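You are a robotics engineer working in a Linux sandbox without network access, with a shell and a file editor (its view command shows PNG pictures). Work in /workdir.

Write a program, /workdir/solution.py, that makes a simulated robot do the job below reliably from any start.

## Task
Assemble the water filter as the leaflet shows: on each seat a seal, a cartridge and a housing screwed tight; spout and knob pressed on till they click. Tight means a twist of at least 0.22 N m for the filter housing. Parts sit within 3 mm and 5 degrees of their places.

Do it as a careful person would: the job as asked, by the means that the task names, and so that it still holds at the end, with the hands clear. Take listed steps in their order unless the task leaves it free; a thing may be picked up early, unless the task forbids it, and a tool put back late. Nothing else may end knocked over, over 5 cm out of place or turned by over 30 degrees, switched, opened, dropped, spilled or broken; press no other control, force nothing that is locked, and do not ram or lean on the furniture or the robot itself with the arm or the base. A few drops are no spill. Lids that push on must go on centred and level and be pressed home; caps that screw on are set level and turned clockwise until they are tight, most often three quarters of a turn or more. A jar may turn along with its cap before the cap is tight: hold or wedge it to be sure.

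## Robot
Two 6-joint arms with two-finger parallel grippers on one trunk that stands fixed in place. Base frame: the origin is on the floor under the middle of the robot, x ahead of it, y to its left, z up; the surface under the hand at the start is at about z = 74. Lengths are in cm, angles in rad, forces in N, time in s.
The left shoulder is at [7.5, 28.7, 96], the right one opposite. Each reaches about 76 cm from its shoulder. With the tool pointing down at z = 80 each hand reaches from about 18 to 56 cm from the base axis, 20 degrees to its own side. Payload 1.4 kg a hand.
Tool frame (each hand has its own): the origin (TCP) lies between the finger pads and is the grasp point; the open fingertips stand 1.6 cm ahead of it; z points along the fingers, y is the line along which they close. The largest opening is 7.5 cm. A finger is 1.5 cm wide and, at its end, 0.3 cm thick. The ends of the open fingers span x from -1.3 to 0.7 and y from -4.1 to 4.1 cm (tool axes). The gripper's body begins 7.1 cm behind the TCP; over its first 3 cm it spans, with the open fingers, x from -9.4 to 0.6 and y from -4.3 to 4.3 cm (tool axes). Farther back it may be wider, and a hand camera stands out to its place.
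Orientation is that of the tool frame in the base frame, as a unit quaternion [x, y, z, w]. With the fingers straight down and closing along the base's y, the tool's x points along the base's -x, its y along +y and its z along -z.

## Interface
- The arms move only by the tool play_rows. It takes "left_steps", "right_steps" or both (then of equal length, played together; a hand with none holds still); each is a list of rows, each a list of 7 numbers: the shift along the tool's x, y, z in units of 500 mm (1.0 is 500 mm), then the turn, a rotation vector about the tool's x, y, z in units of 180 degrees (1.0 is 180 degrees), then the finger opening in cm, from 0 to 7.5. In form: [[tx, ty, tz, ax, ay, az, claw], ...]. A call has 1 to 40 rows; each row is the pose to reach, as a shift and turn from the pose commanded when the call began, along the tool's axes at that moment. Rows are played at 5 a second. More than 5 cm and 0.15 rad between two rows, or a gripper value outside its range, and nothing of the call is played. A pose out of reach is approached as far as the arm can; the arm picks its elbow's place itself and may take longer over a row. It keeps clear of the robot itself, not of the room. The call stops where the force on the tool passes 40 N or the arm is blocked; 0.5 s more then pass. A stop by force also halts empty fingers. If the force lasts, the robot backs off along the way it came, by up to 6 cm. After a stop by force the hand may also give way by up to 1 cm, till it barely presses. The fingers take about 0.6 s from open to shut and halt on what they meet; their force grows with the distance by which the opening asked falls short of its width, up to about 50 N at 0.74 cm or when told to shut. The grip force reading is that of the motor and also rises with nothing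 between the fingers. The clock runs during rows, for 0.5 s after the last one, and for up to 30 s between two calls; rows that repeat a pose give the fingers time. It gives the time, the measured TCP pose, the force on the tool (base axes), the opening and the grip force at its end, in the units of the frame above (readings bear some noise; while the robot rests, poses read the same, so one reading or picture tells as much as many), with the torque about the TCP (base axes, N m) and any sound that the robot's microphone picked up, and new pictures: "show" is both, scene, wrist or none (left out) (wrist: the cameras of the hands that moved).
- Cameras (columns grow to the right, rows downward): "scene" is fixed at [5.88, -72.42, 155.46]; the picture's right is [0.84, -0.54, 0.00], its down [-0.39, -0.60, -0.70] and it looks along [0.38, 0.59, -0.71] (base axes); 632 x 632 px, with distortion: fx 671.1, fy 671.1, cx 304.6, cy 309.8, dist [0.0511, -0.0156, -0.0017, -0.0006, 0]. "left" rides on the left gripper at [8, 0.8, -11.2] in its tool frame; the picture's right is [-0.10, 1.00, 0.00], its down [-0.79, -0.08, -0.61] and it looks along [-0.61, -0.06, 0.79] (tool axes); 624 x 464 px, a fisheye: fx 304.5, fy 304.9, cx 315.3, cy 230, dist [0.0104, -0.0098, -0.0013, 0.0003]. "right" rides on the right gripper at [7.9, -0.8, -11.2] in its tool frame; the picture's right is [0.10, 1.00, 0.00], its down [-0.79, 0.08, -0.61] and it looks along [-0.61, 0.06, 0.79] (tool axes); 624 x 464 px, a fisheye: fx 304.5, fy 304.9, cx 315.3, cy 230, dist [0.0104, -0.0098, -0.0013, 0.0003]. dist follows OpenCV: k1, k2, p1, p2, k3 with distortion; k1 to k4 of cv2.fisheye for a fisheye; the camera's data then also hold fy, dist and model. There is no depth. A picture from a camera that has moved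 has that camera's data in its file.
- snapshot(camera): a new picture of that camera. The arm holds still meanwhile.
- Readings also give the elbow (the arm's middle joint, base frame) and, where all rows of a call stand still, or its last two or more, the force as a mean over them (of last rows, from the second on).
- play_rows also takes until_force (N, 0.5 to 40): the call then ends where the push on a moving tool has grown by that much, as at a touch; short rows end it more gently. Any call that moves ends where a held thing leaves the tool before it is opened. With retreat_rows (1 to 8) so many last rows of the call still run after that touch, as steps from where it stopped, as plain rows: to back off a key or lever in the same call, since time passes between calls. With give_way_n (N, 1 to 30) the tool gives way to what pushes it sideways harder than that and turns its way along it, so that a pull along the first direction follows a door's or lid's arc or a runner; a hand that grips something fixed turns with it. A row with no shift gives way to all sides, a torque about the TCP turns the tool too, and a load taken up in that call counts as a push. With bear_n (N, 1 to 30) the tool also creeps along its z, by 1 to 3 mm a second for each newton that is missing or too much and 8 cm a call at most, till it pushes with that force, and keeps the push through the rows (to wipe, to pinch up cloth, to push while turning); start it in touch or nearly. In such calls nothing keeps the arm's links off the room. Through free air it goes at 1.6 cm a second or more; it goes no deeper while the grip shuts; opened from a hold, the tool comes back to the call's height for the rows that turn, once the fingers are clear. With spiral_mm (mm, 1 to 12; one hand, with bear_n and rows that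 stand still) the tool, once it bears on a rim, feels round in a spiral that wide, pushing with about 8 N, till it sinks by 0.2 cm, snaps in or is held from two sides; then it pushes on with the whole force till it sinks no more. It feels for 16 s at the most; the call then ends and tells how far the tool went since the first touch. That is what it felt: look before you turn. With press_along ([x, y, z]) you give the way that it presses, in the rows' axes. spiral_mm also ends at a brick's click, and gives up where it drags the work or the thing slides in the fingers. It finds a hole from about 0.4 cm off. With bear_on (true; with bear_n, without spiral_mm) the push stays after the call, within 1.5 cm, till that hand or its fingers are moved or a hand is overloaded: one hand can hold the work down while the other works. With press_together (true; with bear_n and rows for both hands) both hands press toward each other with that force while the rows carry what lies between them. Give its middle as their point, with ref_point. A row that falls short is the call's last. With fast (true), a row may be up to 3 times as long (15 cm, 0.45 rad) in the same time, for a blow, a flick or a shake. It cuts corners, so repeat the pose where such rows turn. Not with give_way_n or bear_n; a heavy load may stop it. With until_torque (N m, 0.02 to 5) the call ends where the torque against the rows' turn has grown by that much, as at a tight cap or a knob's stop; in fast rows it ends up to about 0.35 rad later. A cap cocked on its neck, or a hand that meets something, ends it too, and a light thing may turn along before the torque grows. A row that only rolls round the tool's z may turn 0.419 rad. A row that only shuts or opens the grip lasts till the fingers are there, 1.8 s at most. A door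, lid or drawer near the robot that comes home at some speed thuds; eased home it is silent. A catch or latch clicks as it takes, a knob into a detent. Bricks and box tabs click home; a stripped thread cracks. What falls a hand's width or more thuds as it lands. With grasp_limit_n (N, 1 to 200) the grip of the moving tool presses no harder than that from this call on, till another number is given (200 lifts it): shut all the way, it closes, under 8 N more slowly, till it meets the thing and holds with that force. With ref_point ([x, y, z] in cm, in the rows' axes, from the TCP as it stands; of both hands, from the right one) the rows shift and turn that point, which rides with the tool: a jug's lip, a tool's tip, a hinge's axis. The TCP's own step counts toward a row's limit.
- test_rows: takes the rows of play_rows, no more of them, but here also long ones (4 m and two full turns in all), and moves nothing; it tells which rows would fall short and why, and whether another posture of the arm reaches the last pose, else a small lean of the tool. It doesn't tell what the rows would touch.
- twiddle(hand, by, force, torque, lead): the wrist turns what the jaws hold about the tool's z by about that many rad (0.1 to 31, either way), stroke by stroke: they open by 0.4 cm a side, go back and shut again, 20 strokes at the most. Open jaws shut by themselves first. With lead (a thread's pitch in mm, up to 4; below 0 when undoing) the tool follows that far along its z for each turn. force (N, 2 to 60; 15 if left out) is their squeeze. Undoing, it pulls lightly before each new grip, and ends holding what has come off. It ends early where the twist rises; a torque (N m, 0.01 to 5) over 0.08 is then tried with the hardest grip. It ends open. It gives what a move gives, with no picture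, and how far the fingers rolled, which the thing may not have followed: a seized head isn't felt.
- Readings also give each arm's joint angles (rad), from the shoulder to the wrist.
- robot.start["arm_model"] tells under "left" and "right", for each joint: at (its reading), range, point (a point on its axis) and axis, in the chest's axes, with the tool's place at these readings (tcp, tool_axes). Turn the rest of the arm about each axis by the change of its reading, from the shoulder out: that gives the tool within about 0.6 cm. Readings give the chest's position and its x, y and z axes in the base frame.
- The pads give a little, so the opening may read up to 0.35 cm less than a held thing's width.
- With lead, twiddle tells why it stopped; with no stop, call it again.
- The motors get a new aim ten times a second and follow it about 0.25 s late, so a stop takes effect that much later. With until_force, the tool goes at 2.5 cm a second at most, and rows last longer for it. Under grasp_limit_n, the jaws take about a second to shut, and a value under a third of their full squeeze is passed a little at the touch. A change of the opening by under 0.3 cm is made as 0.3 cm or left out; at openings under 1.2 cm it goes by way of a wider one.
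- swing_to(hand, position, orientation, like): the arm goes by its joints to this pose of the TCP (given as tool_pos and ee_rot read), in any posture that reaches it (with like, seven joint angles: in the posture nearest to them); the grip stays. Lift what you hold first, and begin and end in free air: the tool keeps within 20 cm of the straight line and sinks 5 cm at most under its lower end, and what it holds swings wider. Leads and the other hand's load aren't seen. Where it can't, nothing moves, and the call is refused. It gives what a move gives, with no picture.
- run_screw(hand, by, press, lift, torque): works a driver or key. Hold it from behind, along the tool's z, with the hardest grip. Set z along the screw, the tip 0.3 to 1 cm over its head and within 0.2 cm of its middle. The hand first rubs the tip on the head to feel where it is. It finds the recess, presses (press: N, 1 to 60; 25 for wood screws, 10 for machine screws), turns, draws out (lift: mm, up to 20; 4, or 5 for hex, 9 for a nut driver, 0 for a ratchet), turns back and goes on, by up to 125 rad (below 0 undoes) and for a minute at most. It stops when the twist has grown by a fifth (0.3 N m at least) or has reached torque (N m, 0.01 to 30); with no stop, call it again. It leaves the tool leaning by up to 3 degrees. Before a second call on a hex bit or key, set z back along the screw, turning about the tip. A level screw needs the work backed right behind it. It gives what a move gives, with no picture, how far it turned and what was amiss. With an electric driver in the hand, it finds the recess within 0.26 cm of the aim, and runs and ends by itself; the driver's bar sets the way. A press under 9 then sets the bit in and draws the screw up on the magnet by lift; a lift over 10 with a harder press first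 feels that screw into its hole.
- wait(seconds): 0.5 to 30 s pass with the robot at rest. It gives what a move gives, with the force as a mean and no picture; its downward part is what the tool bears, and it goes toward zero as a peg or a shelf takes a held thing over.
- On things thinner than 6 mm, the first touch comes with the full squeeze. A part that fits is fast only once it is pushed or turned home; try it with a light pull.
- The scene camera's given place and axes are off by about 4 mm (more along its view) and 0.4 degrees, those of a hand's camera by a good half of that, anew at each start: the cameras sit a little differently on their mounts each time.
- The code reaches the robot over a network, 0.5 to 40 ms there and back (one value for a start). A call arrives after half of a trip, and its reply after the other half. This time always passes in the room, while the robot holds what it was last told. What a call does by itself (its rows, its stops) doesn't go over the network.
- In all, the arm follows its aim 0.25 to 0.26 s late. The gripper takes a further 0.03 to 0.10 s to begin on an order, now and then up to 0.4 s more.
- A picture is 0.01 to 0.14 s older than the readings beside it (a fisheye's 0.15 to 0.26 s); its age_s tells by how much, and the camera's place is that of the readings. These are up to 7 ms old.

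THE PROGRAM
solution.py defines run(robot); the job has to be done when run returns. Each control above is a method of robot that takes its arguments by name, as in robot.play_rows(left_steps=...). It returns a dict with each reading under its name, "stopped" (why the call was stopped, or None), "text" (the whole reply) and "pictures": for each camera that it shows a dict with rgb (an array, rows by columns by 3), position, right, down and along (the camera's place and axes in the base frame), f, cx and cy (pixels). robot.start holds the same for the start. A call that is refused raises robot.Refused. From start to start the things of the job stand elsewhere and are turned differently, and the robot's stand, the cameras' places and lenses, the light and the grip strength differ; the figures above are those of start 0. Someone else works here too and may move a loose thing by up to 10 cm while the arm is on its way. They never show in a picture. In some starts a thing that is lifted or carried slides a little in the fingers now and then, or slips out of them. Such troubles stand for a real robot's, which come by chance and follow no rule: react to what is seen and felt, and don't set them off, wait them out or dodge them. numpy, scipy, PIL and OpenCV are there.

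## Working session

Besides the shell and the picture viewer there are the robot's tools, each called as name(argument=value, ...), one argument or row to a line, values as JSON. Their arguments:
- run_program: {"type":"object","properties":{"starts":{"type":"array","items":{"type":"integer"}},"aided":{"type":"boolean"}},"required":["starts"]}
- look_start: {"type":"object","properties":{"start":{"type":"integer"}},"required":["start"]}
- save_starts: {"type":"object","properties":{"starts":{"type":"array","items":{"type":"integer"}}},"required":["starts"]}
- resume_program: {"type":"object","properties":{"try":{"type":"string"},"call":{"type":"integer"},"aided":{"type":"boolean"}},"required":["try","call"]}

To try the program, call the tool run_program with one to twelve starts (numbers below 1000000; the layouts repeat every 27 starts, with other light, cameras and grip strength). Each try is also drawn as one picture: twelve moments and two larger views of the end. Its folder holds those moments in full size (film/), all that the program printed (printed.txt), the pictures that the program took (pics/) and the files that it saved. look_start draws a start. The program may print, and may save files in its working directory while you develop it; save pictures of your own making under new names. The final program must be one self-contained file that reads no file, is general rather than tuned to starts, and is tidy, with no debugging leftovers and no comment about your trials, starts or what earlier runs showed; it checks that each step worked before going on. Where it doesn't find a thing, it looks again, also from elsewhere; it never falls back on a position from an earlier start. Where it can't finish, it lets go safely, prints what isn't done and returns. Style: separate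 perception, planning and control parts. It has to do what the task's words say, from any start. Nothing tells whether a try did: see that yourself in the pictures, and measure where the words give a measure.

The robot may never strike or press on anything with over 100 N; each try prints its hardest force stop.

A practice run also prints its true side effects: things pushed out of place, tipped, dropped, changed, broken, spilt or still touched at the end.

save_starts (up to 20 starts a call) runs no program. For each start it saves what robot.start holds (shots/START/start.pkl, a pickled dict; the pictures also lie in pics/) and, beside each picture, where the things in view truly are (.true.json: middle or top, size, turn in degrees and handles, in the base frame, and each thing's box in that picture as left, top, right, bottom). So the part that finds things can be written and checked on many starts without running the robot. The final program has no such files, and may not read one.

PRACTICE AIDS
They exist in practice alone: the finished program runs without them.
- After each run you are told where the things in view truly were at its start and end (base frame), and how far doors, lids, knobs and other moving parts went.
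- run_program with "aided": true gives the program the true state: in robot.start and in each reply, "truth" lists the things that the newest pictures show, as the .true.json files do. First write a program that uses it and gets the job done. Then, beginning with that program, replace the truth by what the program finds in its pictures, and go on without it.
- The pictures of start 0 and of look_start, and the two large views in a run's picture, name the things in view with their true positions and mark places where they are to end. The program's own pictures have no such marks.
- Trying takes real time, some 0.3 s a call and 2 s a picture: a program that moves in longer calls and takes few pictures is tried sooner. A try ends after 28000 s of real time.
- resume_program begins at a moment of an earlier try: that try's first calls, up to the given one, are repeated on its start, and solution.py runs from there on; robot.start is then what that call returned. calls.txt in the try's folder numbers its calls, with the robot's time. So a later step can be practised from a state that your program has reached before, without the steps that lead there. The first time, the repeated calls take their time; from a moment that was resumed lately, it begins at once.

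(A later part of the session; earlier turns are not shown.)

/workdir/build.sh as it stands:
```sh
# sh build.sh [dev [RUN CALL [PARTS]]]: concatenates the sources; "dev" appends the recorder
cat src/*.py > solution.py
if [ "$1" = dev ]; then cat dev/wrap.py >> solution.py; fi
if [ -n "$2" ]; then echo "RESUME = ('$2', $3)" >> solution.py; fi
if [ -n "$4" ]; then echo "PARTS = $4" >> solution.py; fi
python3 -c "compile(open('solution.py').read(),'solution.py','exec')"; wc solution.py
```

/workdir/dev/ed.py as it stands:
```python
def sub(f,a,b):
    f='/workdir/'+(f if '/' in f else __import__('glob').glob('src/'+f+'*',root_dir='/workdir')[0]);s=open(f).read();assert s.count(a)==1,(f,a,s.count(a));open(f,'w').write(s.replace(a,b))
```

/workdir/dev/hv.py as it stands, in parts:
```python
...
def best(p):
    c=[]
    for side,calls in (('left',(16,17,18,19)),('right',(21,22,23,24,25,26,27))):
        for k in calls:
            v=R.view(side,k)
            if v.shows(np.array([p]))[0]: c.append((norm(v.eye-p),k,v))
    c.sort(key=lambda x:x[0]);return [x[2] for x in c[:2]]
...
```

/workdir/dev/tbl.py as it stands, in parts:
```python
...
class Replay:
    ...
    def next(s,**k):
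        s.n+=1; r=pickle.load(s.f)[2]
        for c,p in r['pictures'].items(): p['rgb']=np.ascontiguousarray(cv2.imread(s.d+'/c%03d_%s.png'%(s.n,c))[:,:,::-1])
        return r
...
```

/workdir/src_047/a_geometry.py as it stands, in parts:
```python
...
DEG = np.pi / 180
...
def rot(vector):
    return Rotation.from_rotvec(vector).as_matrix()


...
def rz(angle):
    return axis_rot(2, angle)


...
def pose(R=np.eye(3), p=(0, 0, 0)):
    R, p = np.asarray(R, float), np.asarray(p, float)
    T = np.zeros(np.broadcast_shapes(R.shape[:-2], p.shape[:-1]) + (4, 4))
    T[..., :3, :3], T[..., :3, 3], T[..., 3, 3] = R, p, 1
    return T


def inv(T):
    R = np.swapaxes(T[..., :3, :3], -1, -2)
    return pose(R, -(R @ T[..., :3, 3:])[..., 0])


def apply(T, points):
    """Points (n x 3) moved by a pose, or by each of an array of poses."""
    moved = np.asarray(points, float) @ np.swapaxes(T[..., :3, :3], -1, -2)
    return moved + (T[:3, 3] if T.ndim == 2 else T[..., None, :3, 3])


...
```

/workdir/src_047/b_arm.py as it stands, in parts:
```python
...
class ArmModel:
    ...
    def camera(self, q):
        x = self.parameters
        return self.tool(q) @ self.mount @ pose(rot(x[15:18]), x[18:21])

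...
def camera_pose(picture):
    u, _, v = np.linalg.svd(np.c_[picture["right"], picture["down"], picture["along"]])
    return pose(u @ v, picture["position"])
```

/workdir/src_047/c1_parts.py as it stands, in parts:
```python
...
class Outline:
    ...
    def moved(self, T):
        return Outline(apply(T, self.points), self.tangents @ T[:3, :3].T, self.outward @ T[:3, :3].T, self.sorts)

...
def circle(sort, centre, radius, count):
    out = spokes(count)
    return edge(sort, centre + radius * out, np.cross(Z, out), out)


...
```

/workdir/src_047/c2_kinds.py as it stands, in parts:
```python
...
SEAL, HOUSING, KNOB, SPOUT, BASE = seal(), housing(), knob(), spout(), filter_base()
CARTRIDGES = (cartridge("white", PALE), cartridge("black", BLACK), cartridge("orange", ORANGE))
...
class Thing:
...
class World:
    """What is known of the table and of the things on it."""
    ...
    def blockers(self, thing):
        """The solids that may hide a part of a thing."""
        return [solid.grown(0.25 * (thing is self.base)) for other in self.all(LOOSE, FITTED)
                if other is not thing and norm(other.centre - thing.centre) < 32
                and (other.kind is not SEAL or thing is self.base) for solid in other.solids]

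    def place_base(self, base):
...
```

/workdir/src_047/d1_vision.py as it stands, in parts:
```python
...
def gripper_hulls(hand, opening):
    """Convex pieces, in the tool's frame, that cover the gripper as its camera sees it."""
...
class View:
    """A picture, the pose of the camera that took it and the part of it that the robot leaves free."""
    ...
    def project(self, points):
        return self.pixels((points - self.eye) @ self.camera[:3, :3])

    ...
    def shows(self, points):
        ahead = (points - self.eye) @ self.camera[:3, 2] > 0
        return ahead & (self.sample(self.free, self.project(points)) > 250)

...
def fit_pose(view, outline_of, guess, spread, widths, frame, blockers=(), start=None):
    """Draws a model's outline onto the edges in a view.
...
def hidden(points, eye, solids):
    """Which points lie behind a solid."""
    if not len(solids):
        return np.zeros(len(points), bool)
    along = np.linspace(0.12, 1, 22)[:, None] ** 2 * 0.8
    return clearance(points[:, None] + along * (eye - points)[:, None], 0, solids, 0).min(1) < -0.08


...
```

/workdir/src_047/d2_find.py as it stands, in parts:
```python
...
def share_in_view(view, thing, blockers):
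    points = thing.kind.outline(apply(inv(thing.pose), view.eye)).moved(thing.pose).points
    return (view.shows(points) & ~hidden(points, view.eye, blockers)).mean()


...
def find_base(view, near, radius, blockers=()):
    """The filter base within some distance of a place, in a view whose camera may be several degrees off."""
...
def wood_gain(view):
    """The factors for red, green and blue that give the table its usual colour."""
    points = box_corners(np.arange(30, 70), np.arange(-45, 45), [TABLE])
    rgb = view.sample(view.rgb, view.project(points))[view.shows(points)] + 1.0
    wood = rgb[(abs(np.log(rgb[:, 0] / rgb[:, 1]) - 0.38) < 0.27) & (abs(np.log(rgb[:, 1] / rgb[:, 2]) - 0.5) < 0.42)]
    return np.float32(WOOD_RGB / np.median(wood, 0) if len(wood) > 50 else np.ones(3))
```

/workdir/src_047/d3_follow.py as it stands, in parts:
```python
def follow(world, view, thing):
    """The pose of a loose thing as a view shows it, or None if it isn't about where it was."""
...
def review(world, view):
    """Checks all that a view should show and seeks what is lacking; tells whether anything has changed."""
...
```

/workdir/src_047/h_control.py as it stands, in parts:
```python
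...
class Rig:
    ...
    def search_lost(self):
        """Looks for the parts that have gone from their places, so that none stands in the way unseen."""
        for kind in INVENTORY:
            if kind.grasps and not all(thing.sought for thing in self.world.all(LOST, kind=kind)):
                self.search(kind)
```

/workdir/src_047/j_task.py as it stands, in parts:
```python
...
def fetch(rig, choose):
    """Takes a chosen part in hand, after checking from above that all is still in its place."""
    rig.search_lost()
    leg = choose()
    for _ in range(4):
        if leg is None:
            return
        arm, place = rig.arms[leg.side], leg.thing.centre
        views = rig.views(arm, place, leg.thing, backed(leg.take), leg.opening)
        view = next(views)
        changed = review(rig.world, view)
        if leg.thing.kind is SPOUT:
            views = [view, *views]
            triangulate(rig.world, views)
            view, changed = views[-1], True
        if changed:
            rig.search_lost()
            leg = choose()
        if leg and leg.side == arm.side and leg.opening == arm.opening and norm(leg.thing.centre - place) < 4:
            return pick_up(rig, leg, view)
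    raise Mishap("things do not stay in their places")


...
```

```bash
cd /workdir; sed -n 263,296p src/c2_kinds.py; grep -n "def aim_scene" -A14 src/*.py; sed -n 133,162p src/d2_find.py; sed -n 139,200p src/c2_kinds.py | grep -n "knob" -i -A8; grep -n "^class View" -A28 src/d1_vision.py
```

```text
class World:
    """What is known of the table and of the things on it."""

    def __init__(self):
        self.base, self.things = None, []
        self.walls = list(FURNITURE)
        self.table = np.zeros((0, 3))     # points well inside the table's edges
        self.on_table = True              # for each cell of a chart, whether a thing can lie there

    def all(self, *states, kind=None):
        return [thing for thing in self.things if thing.state in states and kind in (None, thing.kind)]

    def lacks(self, kind):
        return len(self.all(LOOSE, HELD, FITTED, kind=kind)) < INVENTORY[kind]

    def add(self, thing):
        """Enters a thing that has been found, in place of the nearest lost one of its kind."""
        lost = self.all(LOST, kind=thing.kind)
        if lost:
            self.things.remove(min(lost, key=lambda other: norm(other.centre - thing.centre)))
            thing.strayed = True
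        self.things.append(thing)

    def solids(self, *without):
        """The obstacles. A lost thing counts as one until it has been found elsewhere."""
        things = [thing for thing in self.all(LOOSE, LOST, FITTED) if thing not in without]
        return self.walls + [solid for thing in things for solid in thing.solids]

    def coming(self, kind):
        """The solids that may stand on the seats by the time that a part of a kind is needed."""
        shapes = [] if kind is SEAL else kind.solids if kind in CARTRIDGES else HOUSING.solids
        return [solid.moved(self.base.pose @ pose(p=[x, 0, NECK_TOP])) for x in SEATS for solid in shapes]

    def blockers(self, thing):
src/d2_find.py:256:def aim_scene(scene, base, blockers=()):
src/d2_find.py-257-    """Shifts the scene camera to where it sees the filter base at its known place."""
src/d2_find.py-258-    fit = fit_base(scene, base, blockers, 0.005, 0.8, 12)
src/d2_find.py-259-    if fit.support > 0.55 and fit.in_view > 0.3:
src/d2_find.py-260-        scene.camera = shifted(scene.camera, base[:3, 3] - fit.pose[:3, 3])
src/d2_find.py-261-
src/d2_find.py-262-
src/d2_find.py-263-def calibrate(models, anchor, doubt):
src/d2_find.py-264-    """Fits the errors of the arms to their sightings of the filter base; gives its place near the anchor."""
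src/d2_find.py-265-    def placed(x):
src/d2_find.py-266-        return shifted(anchor @ pose(rz(x[2] * DEG)), [x[0], x[1], 0])
src/d2_find.py-267-
src/d2_find.py-268-    def residual(x):
src/d2_find.py-269-        misses = [x[:3] / doubt]
src/d2_find.py-270-        for model, parameters in zip(models, x[3:].reshape(len(models), -1)):
def find(world, chart, kind):
    """The best supported thing of a kind that the views show besides the known things, if any."""
    best, least = None, 0.8
    guesses = chart.candidates(kind, 8 if kind is SPOUT else 4)
    for score, guess in guesses + (rests_under_seals(world) if kind is SEAL_REST else []):
        thing = Thing(kind, guess)
        blockers = world.blockers(thing)
        sharpness = [share_in_view(view, thing, blockers) ** 2 * view.f / norm(thing.centre - view.eye)
                     for view in chart.views]
        fits = [fit_resting(chart.views[i], kind, guess, blockers) for i in np.argsort(sharpness)[::-1][:3]]
        fits = [fit for fit in fits if fit.in_view > 0.3]
        if fits:
            centres = np.array([apply(fit.pose, kind.centre) for fit in fits])
            scatter = norm(centres - np.median(centres, 0))
            merit = score + np.mean([fit.support for fit in fits]) - 0.15 * scatter.mean()
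            fit = fits[np.argmax([fit.support for fit in fits] - 0.2 * scatter)]
            twin = any(alike(kind, fit.pose, other.pose) for other in world.all(LOOSE, FITTED, kind=kind))
            if merit > least and fit.support > kind.sure and not twin:
                best, least = Thing(kind, fit.pose), merit
    return best


def chart_of(world, views):
    chart = Chart(views)
    for thing in world.all(LOOSE, FITTED):
        chart.explain(thing)
    chart.allowed = world.on_table & ~chart.off_table()
    return chart


22:def knob():
23-    body = [cylinder(1.38, 0, 1.9)]
24:    return Kind("knob", knob_outline, body, [(BLUE, body)], (pose(), lying(1.38)), column(1.38, 0, 1.9),
25-                grasps([(across(1.25, lean, 0.45), 2.68, 4.6, abs(lean - 10) / 100) for lean in LEANS]
26-                       + [(on_head(1.9) @ across(1.25, lean, 0.45), 2.68, 4.6, 1) for lean in (10, 30, 48, 52)]),
27-                round=True, floors=(0, 3.6), upturned=on_head(1.9),
28-                turning=grasps((across(1.25, lean, 0.45), 2.68, 4.6, lean / 40)
29-                               for lean in (0, 10, 20, 30, 38, 45, 52)),
30-                far=stretched((1.45,), (0.1, 0.4), 2.68, 4.2, (0, -7, 7, -14, 14)))
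31-
32-
--
58:    fittings = [rod(0.8, np.array([-18.5, 0, 1.5]), 1.5 * Z - 16 * X), cylinder(0.4, DECK, KNOB_STEM[2], KNOB_STEM),
59-                cylinder(0.5, DECK, SPOUT_STUB[2], SPOUT_STUB)]
60-    seats = [cylinder(radius, DECK, top, x * X) for x in SEATS
61-             for radius, top in ((NECK_RADIUS, NECK_TOP), (PEG_RADIUS, PEG_TOP))]
62-    return Kind("filter base", base_outline, [body] + fittings + seats, [(PALE, [body])], (pose(p=0.5 * Z),))
21:class View:
22-    """A picture, the pose of the camera that took it and the part of it that the robot leaves free."""
23-
24-    def __init__(self, picture, camera, gain=1.0, gripper=(), arms=()):
25-        self.rgb, self.camera, self.gain = picture["rgb"], camera, np.float32(gain)
26-        self.f, self.lens = picture["f"], np.array(picture["dist"], float)
27-        self.matrix = np.array([[picture["f"], 0, picture["cx"]], [0, picture["fy"], picture["cy"]], [0, 0, 1]])
28-        self.side = self.joints = self.tool = None      # of the arm that carries the camera
29-        self.fisheye = picture["model"] == "fisheye"
30-        self.free = np.zeros(self.rgb.shape[:2], np.uint8)
31-        cv2.circle(self.free, (int(picture["cx"]), int(picture["cy"])), int(1.04 * self.f), 255, -1)
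32-        self.cover([between_corners(hull) for hull in gripper] + [solid.surface(0) for solid in arms])
33-        self.free = cv2.erode(self.free, np.ones((5, 5), np.uint8), borderValue=0)
34-
35-    @property
36-    def eye(self):
37-        return self.camera[:3, 3]
38-
39-    def pixels(self, points):
40-        """Where points that are given in the camera's frame show."""
41-        x, y, z, k = points[..., 0], points[..., 1], points[..., 2], self.lens
42-        if self.fisheye:
43-            r = np.hypot(x, y) + 1e-9
44-            t = np.minimum(np.arctan2(r, z), 1.5)
45-            s = t * t
46-            scale = t * (1 + s * (k[0] + s * (k[1] + s * (k[2] + s * k[3])))) / r
47-            x, y = x * scale, y * scale
48-        else:
49-            x, y = x / z, y / z
```

```bash
cd /workdir; python3 -c "
import json
for c in ('scene','left'):
    t=json.load(open('shots/170/pics/000_%s.true.json'%c))
    t=t if isinstance(t,list) else t.get('things',t)
    for x in t: print(c,str(x)[:200])
"
cat > dev/g170.py <<'E'
import json,glob
exec(''.join(open(f).read() for f in sorted(glob.glob('/workdir/src/*.py'))))
np.set_printoptions(precision=2,suppress=True,linewidth=200)
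def load(n,opening,d='/workdir/runs/048_start170/pics/'):
    p=json.load(open(d+'%d_left.json'%n)); p['rgb']=np.ascontiguousarray(cv2.imread(d+'%d_left.png'%n)[:,:,::-1])
    C=camera_pose(p)
    M=pose(np.array([[-0.10,1,0],[-0.79,-0.08,-0.61],[-0.61,-0.06,0.79]]).T,[8,0.8,-11.2]); M[:3,:3]=Rotation.from_matrix(M[:3,:3]).as_matrix()
    tool=C@inv(M)
    v=View(p,C,gripper=[apply(tool,h) for h in gripper_hulls(1,opening)]); v.gain=wood_gain(v)
    return v
E
```

```text
scene {'name': 'water filter base', 'centre': [60.9, -1.4, 77.3], 'size': [35.0, 11.0, 6.7], 'yaw': 86.0, 'tilt': 0, 'foot_top_z': [74.0, 80.7], 'box': [323, 191, 442, 325]}
scene {'name': 'sealing ring', 'centre': [44.6, 5.0, 75.8], 'size': [5.7, 5.7, 0.5], 'yaw': -98.0, 'tilt': 0, 'foot_top_z': [75.6, 76.1], 'box': [301, 275, 326, 299]}
scene {'name': 'white sediment cartridge', 'centre': [63.8, 32.4, 77.8], 'size': [3.8, 3.8, 7.5], 'yaw': -100.0, 'tilt': 0, 'foot_top_z': [74.0, 81.5], 'box': [289, 131, 305, 159]}
scene {'name': 'sealing ring', 'centre': [43.4, -3.4, 75.8], 'size': [5.7, 5.7, 0.5], 'yaw': -98.0, 'tilt': 0, 'foot_top_z': [75.6, 76.1], 'box': [321, 305, 345, 329]}
scene {'name': 'black carbon cartridge', 'centre': [68.8, 24.2, 77.8], 'size': [3.8, 3.8, 7.5], 'yaw': 56.0, 'tilt': 0, 'foot_top_z': [74.0, 81.5], 'box': [328, 143, 346, 170]}
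scene {'name': 'sealing ring', 'centre': [42.0, -11.5, 75.8], 'size': [5.7, 5.7, 0.5], 'yaw': -98.0, 'tilt': 0, 'foot_top_z': [75.6, 76.1], 'box': [340, 335, 364, 360]}
scene {'name': 'orange mineral cartridge', 'centre': [48.5, 28.1, 77.8], 'size': [3.8, 3.8, 7.5], 'yaw': 30.0, 'tilt': 0, 'foot_top_z': [74.0, 81.5], 'box': [251, 189, 270, 213]}
scene {'name': 'filter housing', 'centre': [77.2, -15.7, 76.8], 'size': [5.6, 5.6, 10.0], 'yaw': 170.0, 'tilt': 90, 'foot_top_z': [74.0, 79.6], 'box': [455, 238, 504, 279]}
scene {'name': 'filter housing', 'centre': [44.2, -49.1, 76.8], 'size': [5.6, 5.6, 10.0], 'yaw': 135.0, 'tilt': 90, 'foot_top_z': [73.9, 79.7], 'box': [457, 444, 486, 494]}
scene {'name': 'filter housing', 'centre': [48.0, -39.4, 76.8], 'size': [5.6, 5.6, 10.0], 'yaw': 156.0, 'tilt': 90, 'foot_top_z': [74.0, 79.6], 'box': [436, 397, 473, 445]}
scene {'name': 'swivel spout', 'centre': [43.6, -21.9, 75.9], 'size': [7.9, 2.9, 16.0], 'yaw': 167.0, 'tilt': 94, 'foot_top_z': [72.5, 79.2], 'box': [362, 346, 390, 364]}
scene {'name': 'tap knob', 'centre': [55.7, 25.3, 74.9], 'size': [2.8, 2.8, 1.9], 'yaw': -71.0, 'tilt': 0, 'foot_top_z': [74.0, 75.9], 'box': [286, 187, 298, 201]}
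scene {'name': 'seal rest', 'centre': [43.4, -3.4, 74.8], 'size': [25.0, 7.0, 1.6], 'yaw': -98.0, 'tilt': 0, 'foot_top_z': [74.0, 75.6], 'box': [292, 266, 374, 370]}
scene {'name': 'spout holder', 'centre': [66.5, -34.0, 75.5], 'size': [12.0, 7.0, 3.0], 'yaw': -90.0, 'tilt': 0, 'foot_top_z': [74.0, 77.0], 'box': [466, 321, 525, 380]}
left {'name': 'water filter base', 'centre': [60.9, -1.4, 77.3], 'size': [35.0, 11.0, 6.7], 'yaw': 86.0, 'tilt': 0, 'foot_top_z': [74.0, 80.7], 'box': [67, 272, 163, 327]}
left {'name': 'sealing ring', 'centre': [44.6, 5.0, 75.8], 'size': [5.7, 5.7, 0.5], 'yaw': -98.0, 'tilt': 0, 'foot_top_z': [75.6, 76.1], 'box': [96, 228, 123, 255]}
left {'name': 'white sediment cartridge', 'centre': [63.8, 32.4, 77.8], 'size': [3.8, 3.8, 7.5], 'yaw': -100.0, 'tilt': 0, 'foot_top_z': [74.0, 81.5], 'box': [259, 290, 285, 333]}
left {'name': 'sealing ring', 'centre': [43.4, -3.4, 75.8], 'size': [5.7, 5.7, 0.5], 'yaw': -98.0, 'tilt': 0, 'foot_top_z': [75.6, 76.1], 'box': [66, 228, 90, 252]}
left {'name': 'black carbon cartridge', 'centre': [68.8, 24.2, 77.8], 'size': [3.8, 3.8, 7.5], 'yaw': 56.0, 'tilt': 0, 'foot_top_z': [74.0, 81.5], 'box': [243, 310, 253, 346]}
left {'name': 'sealing ring', 'centre': [42.0, -11.5, 75.8], 'size': [5.7, 5.7, 0.5], 'yaw': -98.0, 'tilt': 0, 'foot_top_z': [75.6, 76.1], 'box': [42, 227, 63, 251]}
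left {'name': 'orange mineral cartridge', 'centre': [48.5, 28.1, 77.8], 'size': [3.8, 3.8, 7.5], 'yaw': 30.0, 'tilt': 0, 'foot_top_z': [74.0, 81.5]}
left {'name': 'filter housing', 'centre': [77.2, -15.7, 76.8], 'size': [5.6, 5.6, 10.0], 'yaw': 170.0, 'tilt': 90, 'foot_top_z': [74.0, 79.6], 'box': [101, 324, 135, 362]}
left {'name': 'filter housing', 'centre': [44.2, -49.1, 76.8], 'size': [5.6, 5.6, 10.0], 'yaw': 135.0, 'tilt': 90, 'foot_top_z': [73.9, 79.7], 'box': [-26, 242, 5, 277]}
left {'name': 'filter housing', 'centre': [48.0, -39.4, 76.8], 'size': [5.6, 5.6, 10.0], 'yaw': 156.0, 'tilt': 90, 'foot_top_z': [74.0, 79.6], 'box': [-5, 254, 29, 286]}
left {'name': 'swivel spout', 'centre': [43.6, -21.9, 75.9], 'size': [7.9, 2.9, 16.0], 'yaw': 167.0, 'tilt': 94, 'foot_top_z': [72.5, 79.2], 'box': [15, 239, 56, 261]}
left {'name': 'tap knob', 'centre': [55.7, 25.3, 74.9], 'size': [2.8, 2.8, 1.9], 'yaw': -71.0, 'tilt': 0, 'foot_top_z': [74.0, 75.9]}
left {'name': 'seal rest', 'centre': [43.4, -3.4, 74.8], 'size': [25.0, 7.0, 1.6], 'yaw': -98.0, 'tilt': 0, 'foot_top_z': [74.0, 75.6], 'box': [37, 219, 135, 253]}
left {'name': 'spout holder', 'centre': [66.5, -34.0, 75.5], 'size': [12.0, 7.0, 3.0], 'yaw': -90.0, 'tilt': 0, 'foot_top_z': [74.0, 77.0], 'box': [40, 295, 80, 324]}
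```

```bash
cd /workdir; cat >> dev/g170.py <<'E'
ORANGE_K=[k for k in CARTRIDGES if 'orange' in k.name][0]
v=load(149,5.8)
cart=Thing(ORANGE_K,pose(p=[48.5,28.1,74])); kn=Thing(KNOB,pose(p=[55.7,25.3,74]))
# aim the camera on the cartridge
r=np.random.default_rng(0); best=None
for i in range(120):
    T=v.camera@pose(rot(r.normal(0,0.05,3)),r.normal(0,0.4,3))@inv(v.camera)@cart.pose
    f=fit_pose(v,ORANGE_K.outline,T,[0.02]*3+[0.7]*3,(16,10,7,4,3,2),pose(p=T[:3,3]),[])
    if best is None or f.support>best.support: best=f
print('cart',best.support,best.pose[:3,3],best.pose[:3,2])
B=pose(rz(86*DEG),[60.9,-1.4,74.5])@pose(p=X)
fb=find_base(v,B[:3,3],13); print('base',fb and (fb.support,fb.in_view,fb.pose[:3,3]),B[:3,3])
if fb: v.camera=B@inv(fb.pose)@v.camera
w=World(); w.place_base(B); w.things+=[cart,kn]
s=follow(w,v,cart); print('follow cart',None if s is None else s[:3,3])
print('knob share',share_in_view(v,kn,w.blockers(kn)),'follow',follow(w,v,kn) is not None)
for dx,dy in ((0,-.5),(0,-1),(0,-1.5),(0,-2),(0,.5),(0,1),(1,0),(2,0),(-1,0)):
    kn.pose=pose(p=[55.7+dx,25.3+dy,74]); print(dx,dy,'%.2f'%share_in_view(v,kn,w.blockers(kn)),follow(w,v,kn) is not None)
kn.pose=pose(p=[55.7,25.3,74])
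img=cv2.resize(v.rgb[:,:,::-1],None,fx=2,fy=2)
for t in (cart,kn,w.base):
    o=t.kind.outline(apply(inv(t.pose),v.eye)).moved(t.pose); vis=v.shows(o.points)&~hidden(o.points,v.eye,w.blockers(t))
    for p,k in zip(v.project(o.points),vis): cv2.circle(img,tuple(np.int32(p*2+0.5)),2,(0,255,0) if k else (255,255,255),-1)
cv2.imwrite('v/a.png',img[:640])
E
python3 dev/g170.py
```

```text
cart 0.8823529411764706 [48.73 27.96 74.  ] [-0.05  0.02  1.  ]
base None [60.97 -0.4  74.5 ]
follow cart [48.75 28.   73.86]
knob share 0.4423076923076923 follow True
0 -0.5 0.54 True
0 -1 0.62 False
0 -1.5 0.75 False
0 -2 1.00 False
0 0.5 0.33 True
0 1 0.15 True
1 0 0.46 True
2 0 0.54 True
-1 0 0.46 True
```

View /workdir/v/a.png

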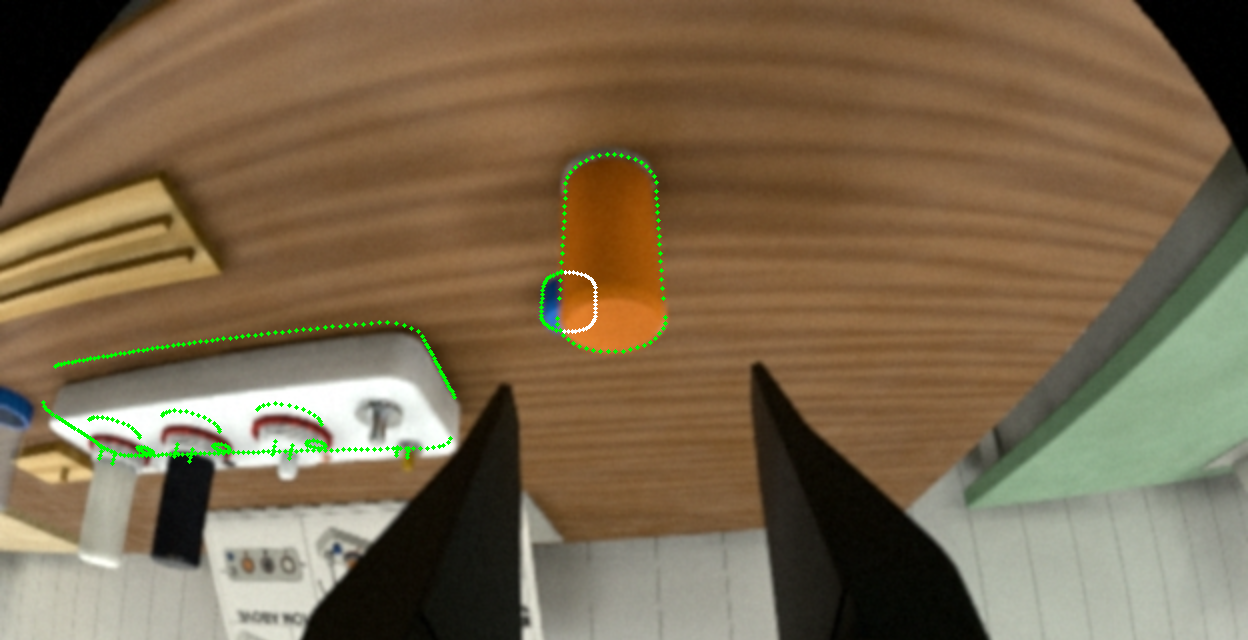

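```bash
cd /workdir; cat > /tmp/e.py <<'E'
exec(open('/workdir/dev/ed.py').read())
sub('j_','''    """Takes a chosen part in hand, after checking from above that all is still in its place."""
    rig.search_lost()
    leg = choose()
    for _ in range(4):
''','''    """Takes a chosen part in hand, after checking from above that all is still in its place.

    The check is made twice at most: a thing that is half hidden from there may seem gone every time.
    """
    rig.search_lost()
    leg = choose()
    for check in (True, True, False, False):
''')
sub('j_','''        view = next(views)
        changed = review(rig.world, view)
''','''        view = next(views)
        changed = check and review(rig.world, view)
''')
E
python3 /tmp/e.py; diff -r src src_047; cat allfake.sh; timeout 420 sh allfake.sh 2>&1 | tail -32
```

```text
diff -r src/j_task.py src_047/j_task.py
41,44c41
<     """Takes a chosen part in hand, after checking from above that all is still in its place.
< 
<     The check is made twice at most: a thing that is half hidden from there may seem gone every time.
<     """
---
>     """Takes a chosen part in hand, after checking from above that all is still in its place."""
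47c44
<     for check in (True, True, False, False):
---
>     for _ in range(4):
53c50
<         changed = check and review(rig.world, view)
---
>         changed = review(rig.world, view)
export OMP_NUM_THREADS=1 OPENBLAS_NUM_THREADS=1
L="${@:-$(seq 0 26)}"
echo $L | tr ' ' '\n' | xargs -P 2 -I{} sh -c 'python3 dev/fake.py {} 2>&1 | grep -v "attempt [2-7]\|is assembled" | sed -E "s/ [0-9]+:(hook_seal|take_hold):-0\.[1-5]//g" | tr "\n" " " | cut -c1-420; echo' | grep .
layout 1 t1015 calls 340 pics 106 cpu 10 23:let_go:-0.1 38:let_go:-0.1 294:take_hold:-0.8 
layout 0 t1142 calls 383 pics 124 cpu 22 51:let_go:-0.1 242:set_on_neck:-0.6 
layout 2 t1057 calls 339 pics 118 cpu 20 23:let_go:-0.1 38:let_go:-0.1 51:let_go:-0.1 283:travel:-2.2 
layout 3 t1123 calls 410 pics 113 cpu 16 49:hook_seal:-0.6 
layout 4 t1145 calls 377 pics 128 cpu 28 23:let_go:-0.1 38:let_go:-0.1 323:set_down:-0.1 
layout 5 t1167 calls 402 pics 128 cpu 26 348:set_down:-0.1 
layout 6 t1052 calls 340 pics 113 cpu 13 23:let_go:-0.1 36:let_go:-0.1 51:let_go:-0.1 
layout 7 t1183 calls 396 pics 133 cpu 22 31:set_down:-0.1 45:let_go:-0.1 
layout 8 t1122 calls 401 pics 117 cpu 17 
layout 10 t1043 calls 353 pics 113 cpu 15 38:let_go:-0.1 299:set_down:-0.2 
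layout 9 t1059 calls 344 pics 116 cpu 24 23:let_go:-0.1 38:let_go:-0.1 51:let_go:-0.1 
layout 11 t1123 calls 384 pics 122 cpu 16 51:let_go:-0.1 319:set_down:-0.2 
layout 12 t1083 calls 341 pics 118 cpu 17 23:let_go:-0.1 36:let_go:-0.1 49:let_go:-0.1 
layout 13 t1043 calls 348 pics 113 cpu 17 23:let_go:-0.1 36:let_go:-0.1 51:let_go:-0.1 293:set_down:-0.6 294:let_go:-0.3 
layout 14 t1039 calls 327 pics 116 cpu 18 23:let_go:-0.1 36:let_go:-0.1 49:let_go:-0.1 
layout 16 t1046 calls 339 pics 118 cpu 14 23:let_go:-0.1 36:let_go:-0.1 51:let_go:-0.1 284:set_down:-0.1 
layout 15 t1100 calls 351 pics 123 cpu 24 23:let_go:-0.1 38:let_go:-0.1 52:let_go:-0.1 
layout 18 t1158 calls 413 pics 115 cpu 14 
layout 17 t1073 calls 357 pics 116 cpu 19 23:let_go:-0.1 36:let_go:-0.1 
layout 19 t1054 calls 326 pics 118 cpu 15 23:let_go:-0.1 36:let_go:-0.1 49:let_go:-0.1 271:set_down:-0.1 
layout 20 t994 calls 326 pics 106 cpu 17 23:let_go:-0.1 38:let_go:-0.1 52:let_go:-0.1 
layout 21 t1049 calls 346 pics 116 cpu 17 23:let_go:-0.1 38:let_go:-0.1 51:let_go:-0.1 
layout 22 t1128 calls 378 pics 123 cpu 19 320:set_down:-0.3 
layout 23 t1028 calls 361 pics 110 cpu 14 328:set_down:-0.1 
layout 24 t998 calls 333 pics 106 cpu 10 23:let_go:-0.1 38:let_go:-0.1 52:let_go:-0.1 
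layout 25 t1011 calls 353 pics 105 cpu 13 23:let_go:-0.1 319:set_down:-0.4 
layout 26 t1068 calls 343 pics 121 cpu 27 23:let_go:-0.1 36:let_go:-0.1 49:let_go:-0.1 216:set_down:-0.1 
```

```bash
cd /workdir; cp solution.py /tmp/solution_047.py; sh build.sh; cp -r src src_049; diff /tmp/solution_047.py solution.py; python3 -m py_compile solution.py && echo ok; awk 'length>120' solution.py | wc -l
```

```text
  2764  16822 130644 solution.py
2618c2618,2621
<     """Takes a chosen part in hand, after checking from above that all is still in its place."""
---
>     """Takes a chosen part in hand, after checking from above that all is still in its place.
> 
>     The check is made twice at most: a thing that is half hidden from there may seem gone every time.
>     """
2621c2624
<     for _ in range(4):
---
>     for check in (True, True, False, False):
2627c2630
<         changed = review(rig.world, view)
---
>         changed = check and review(rig.world, view)
ok
0
```

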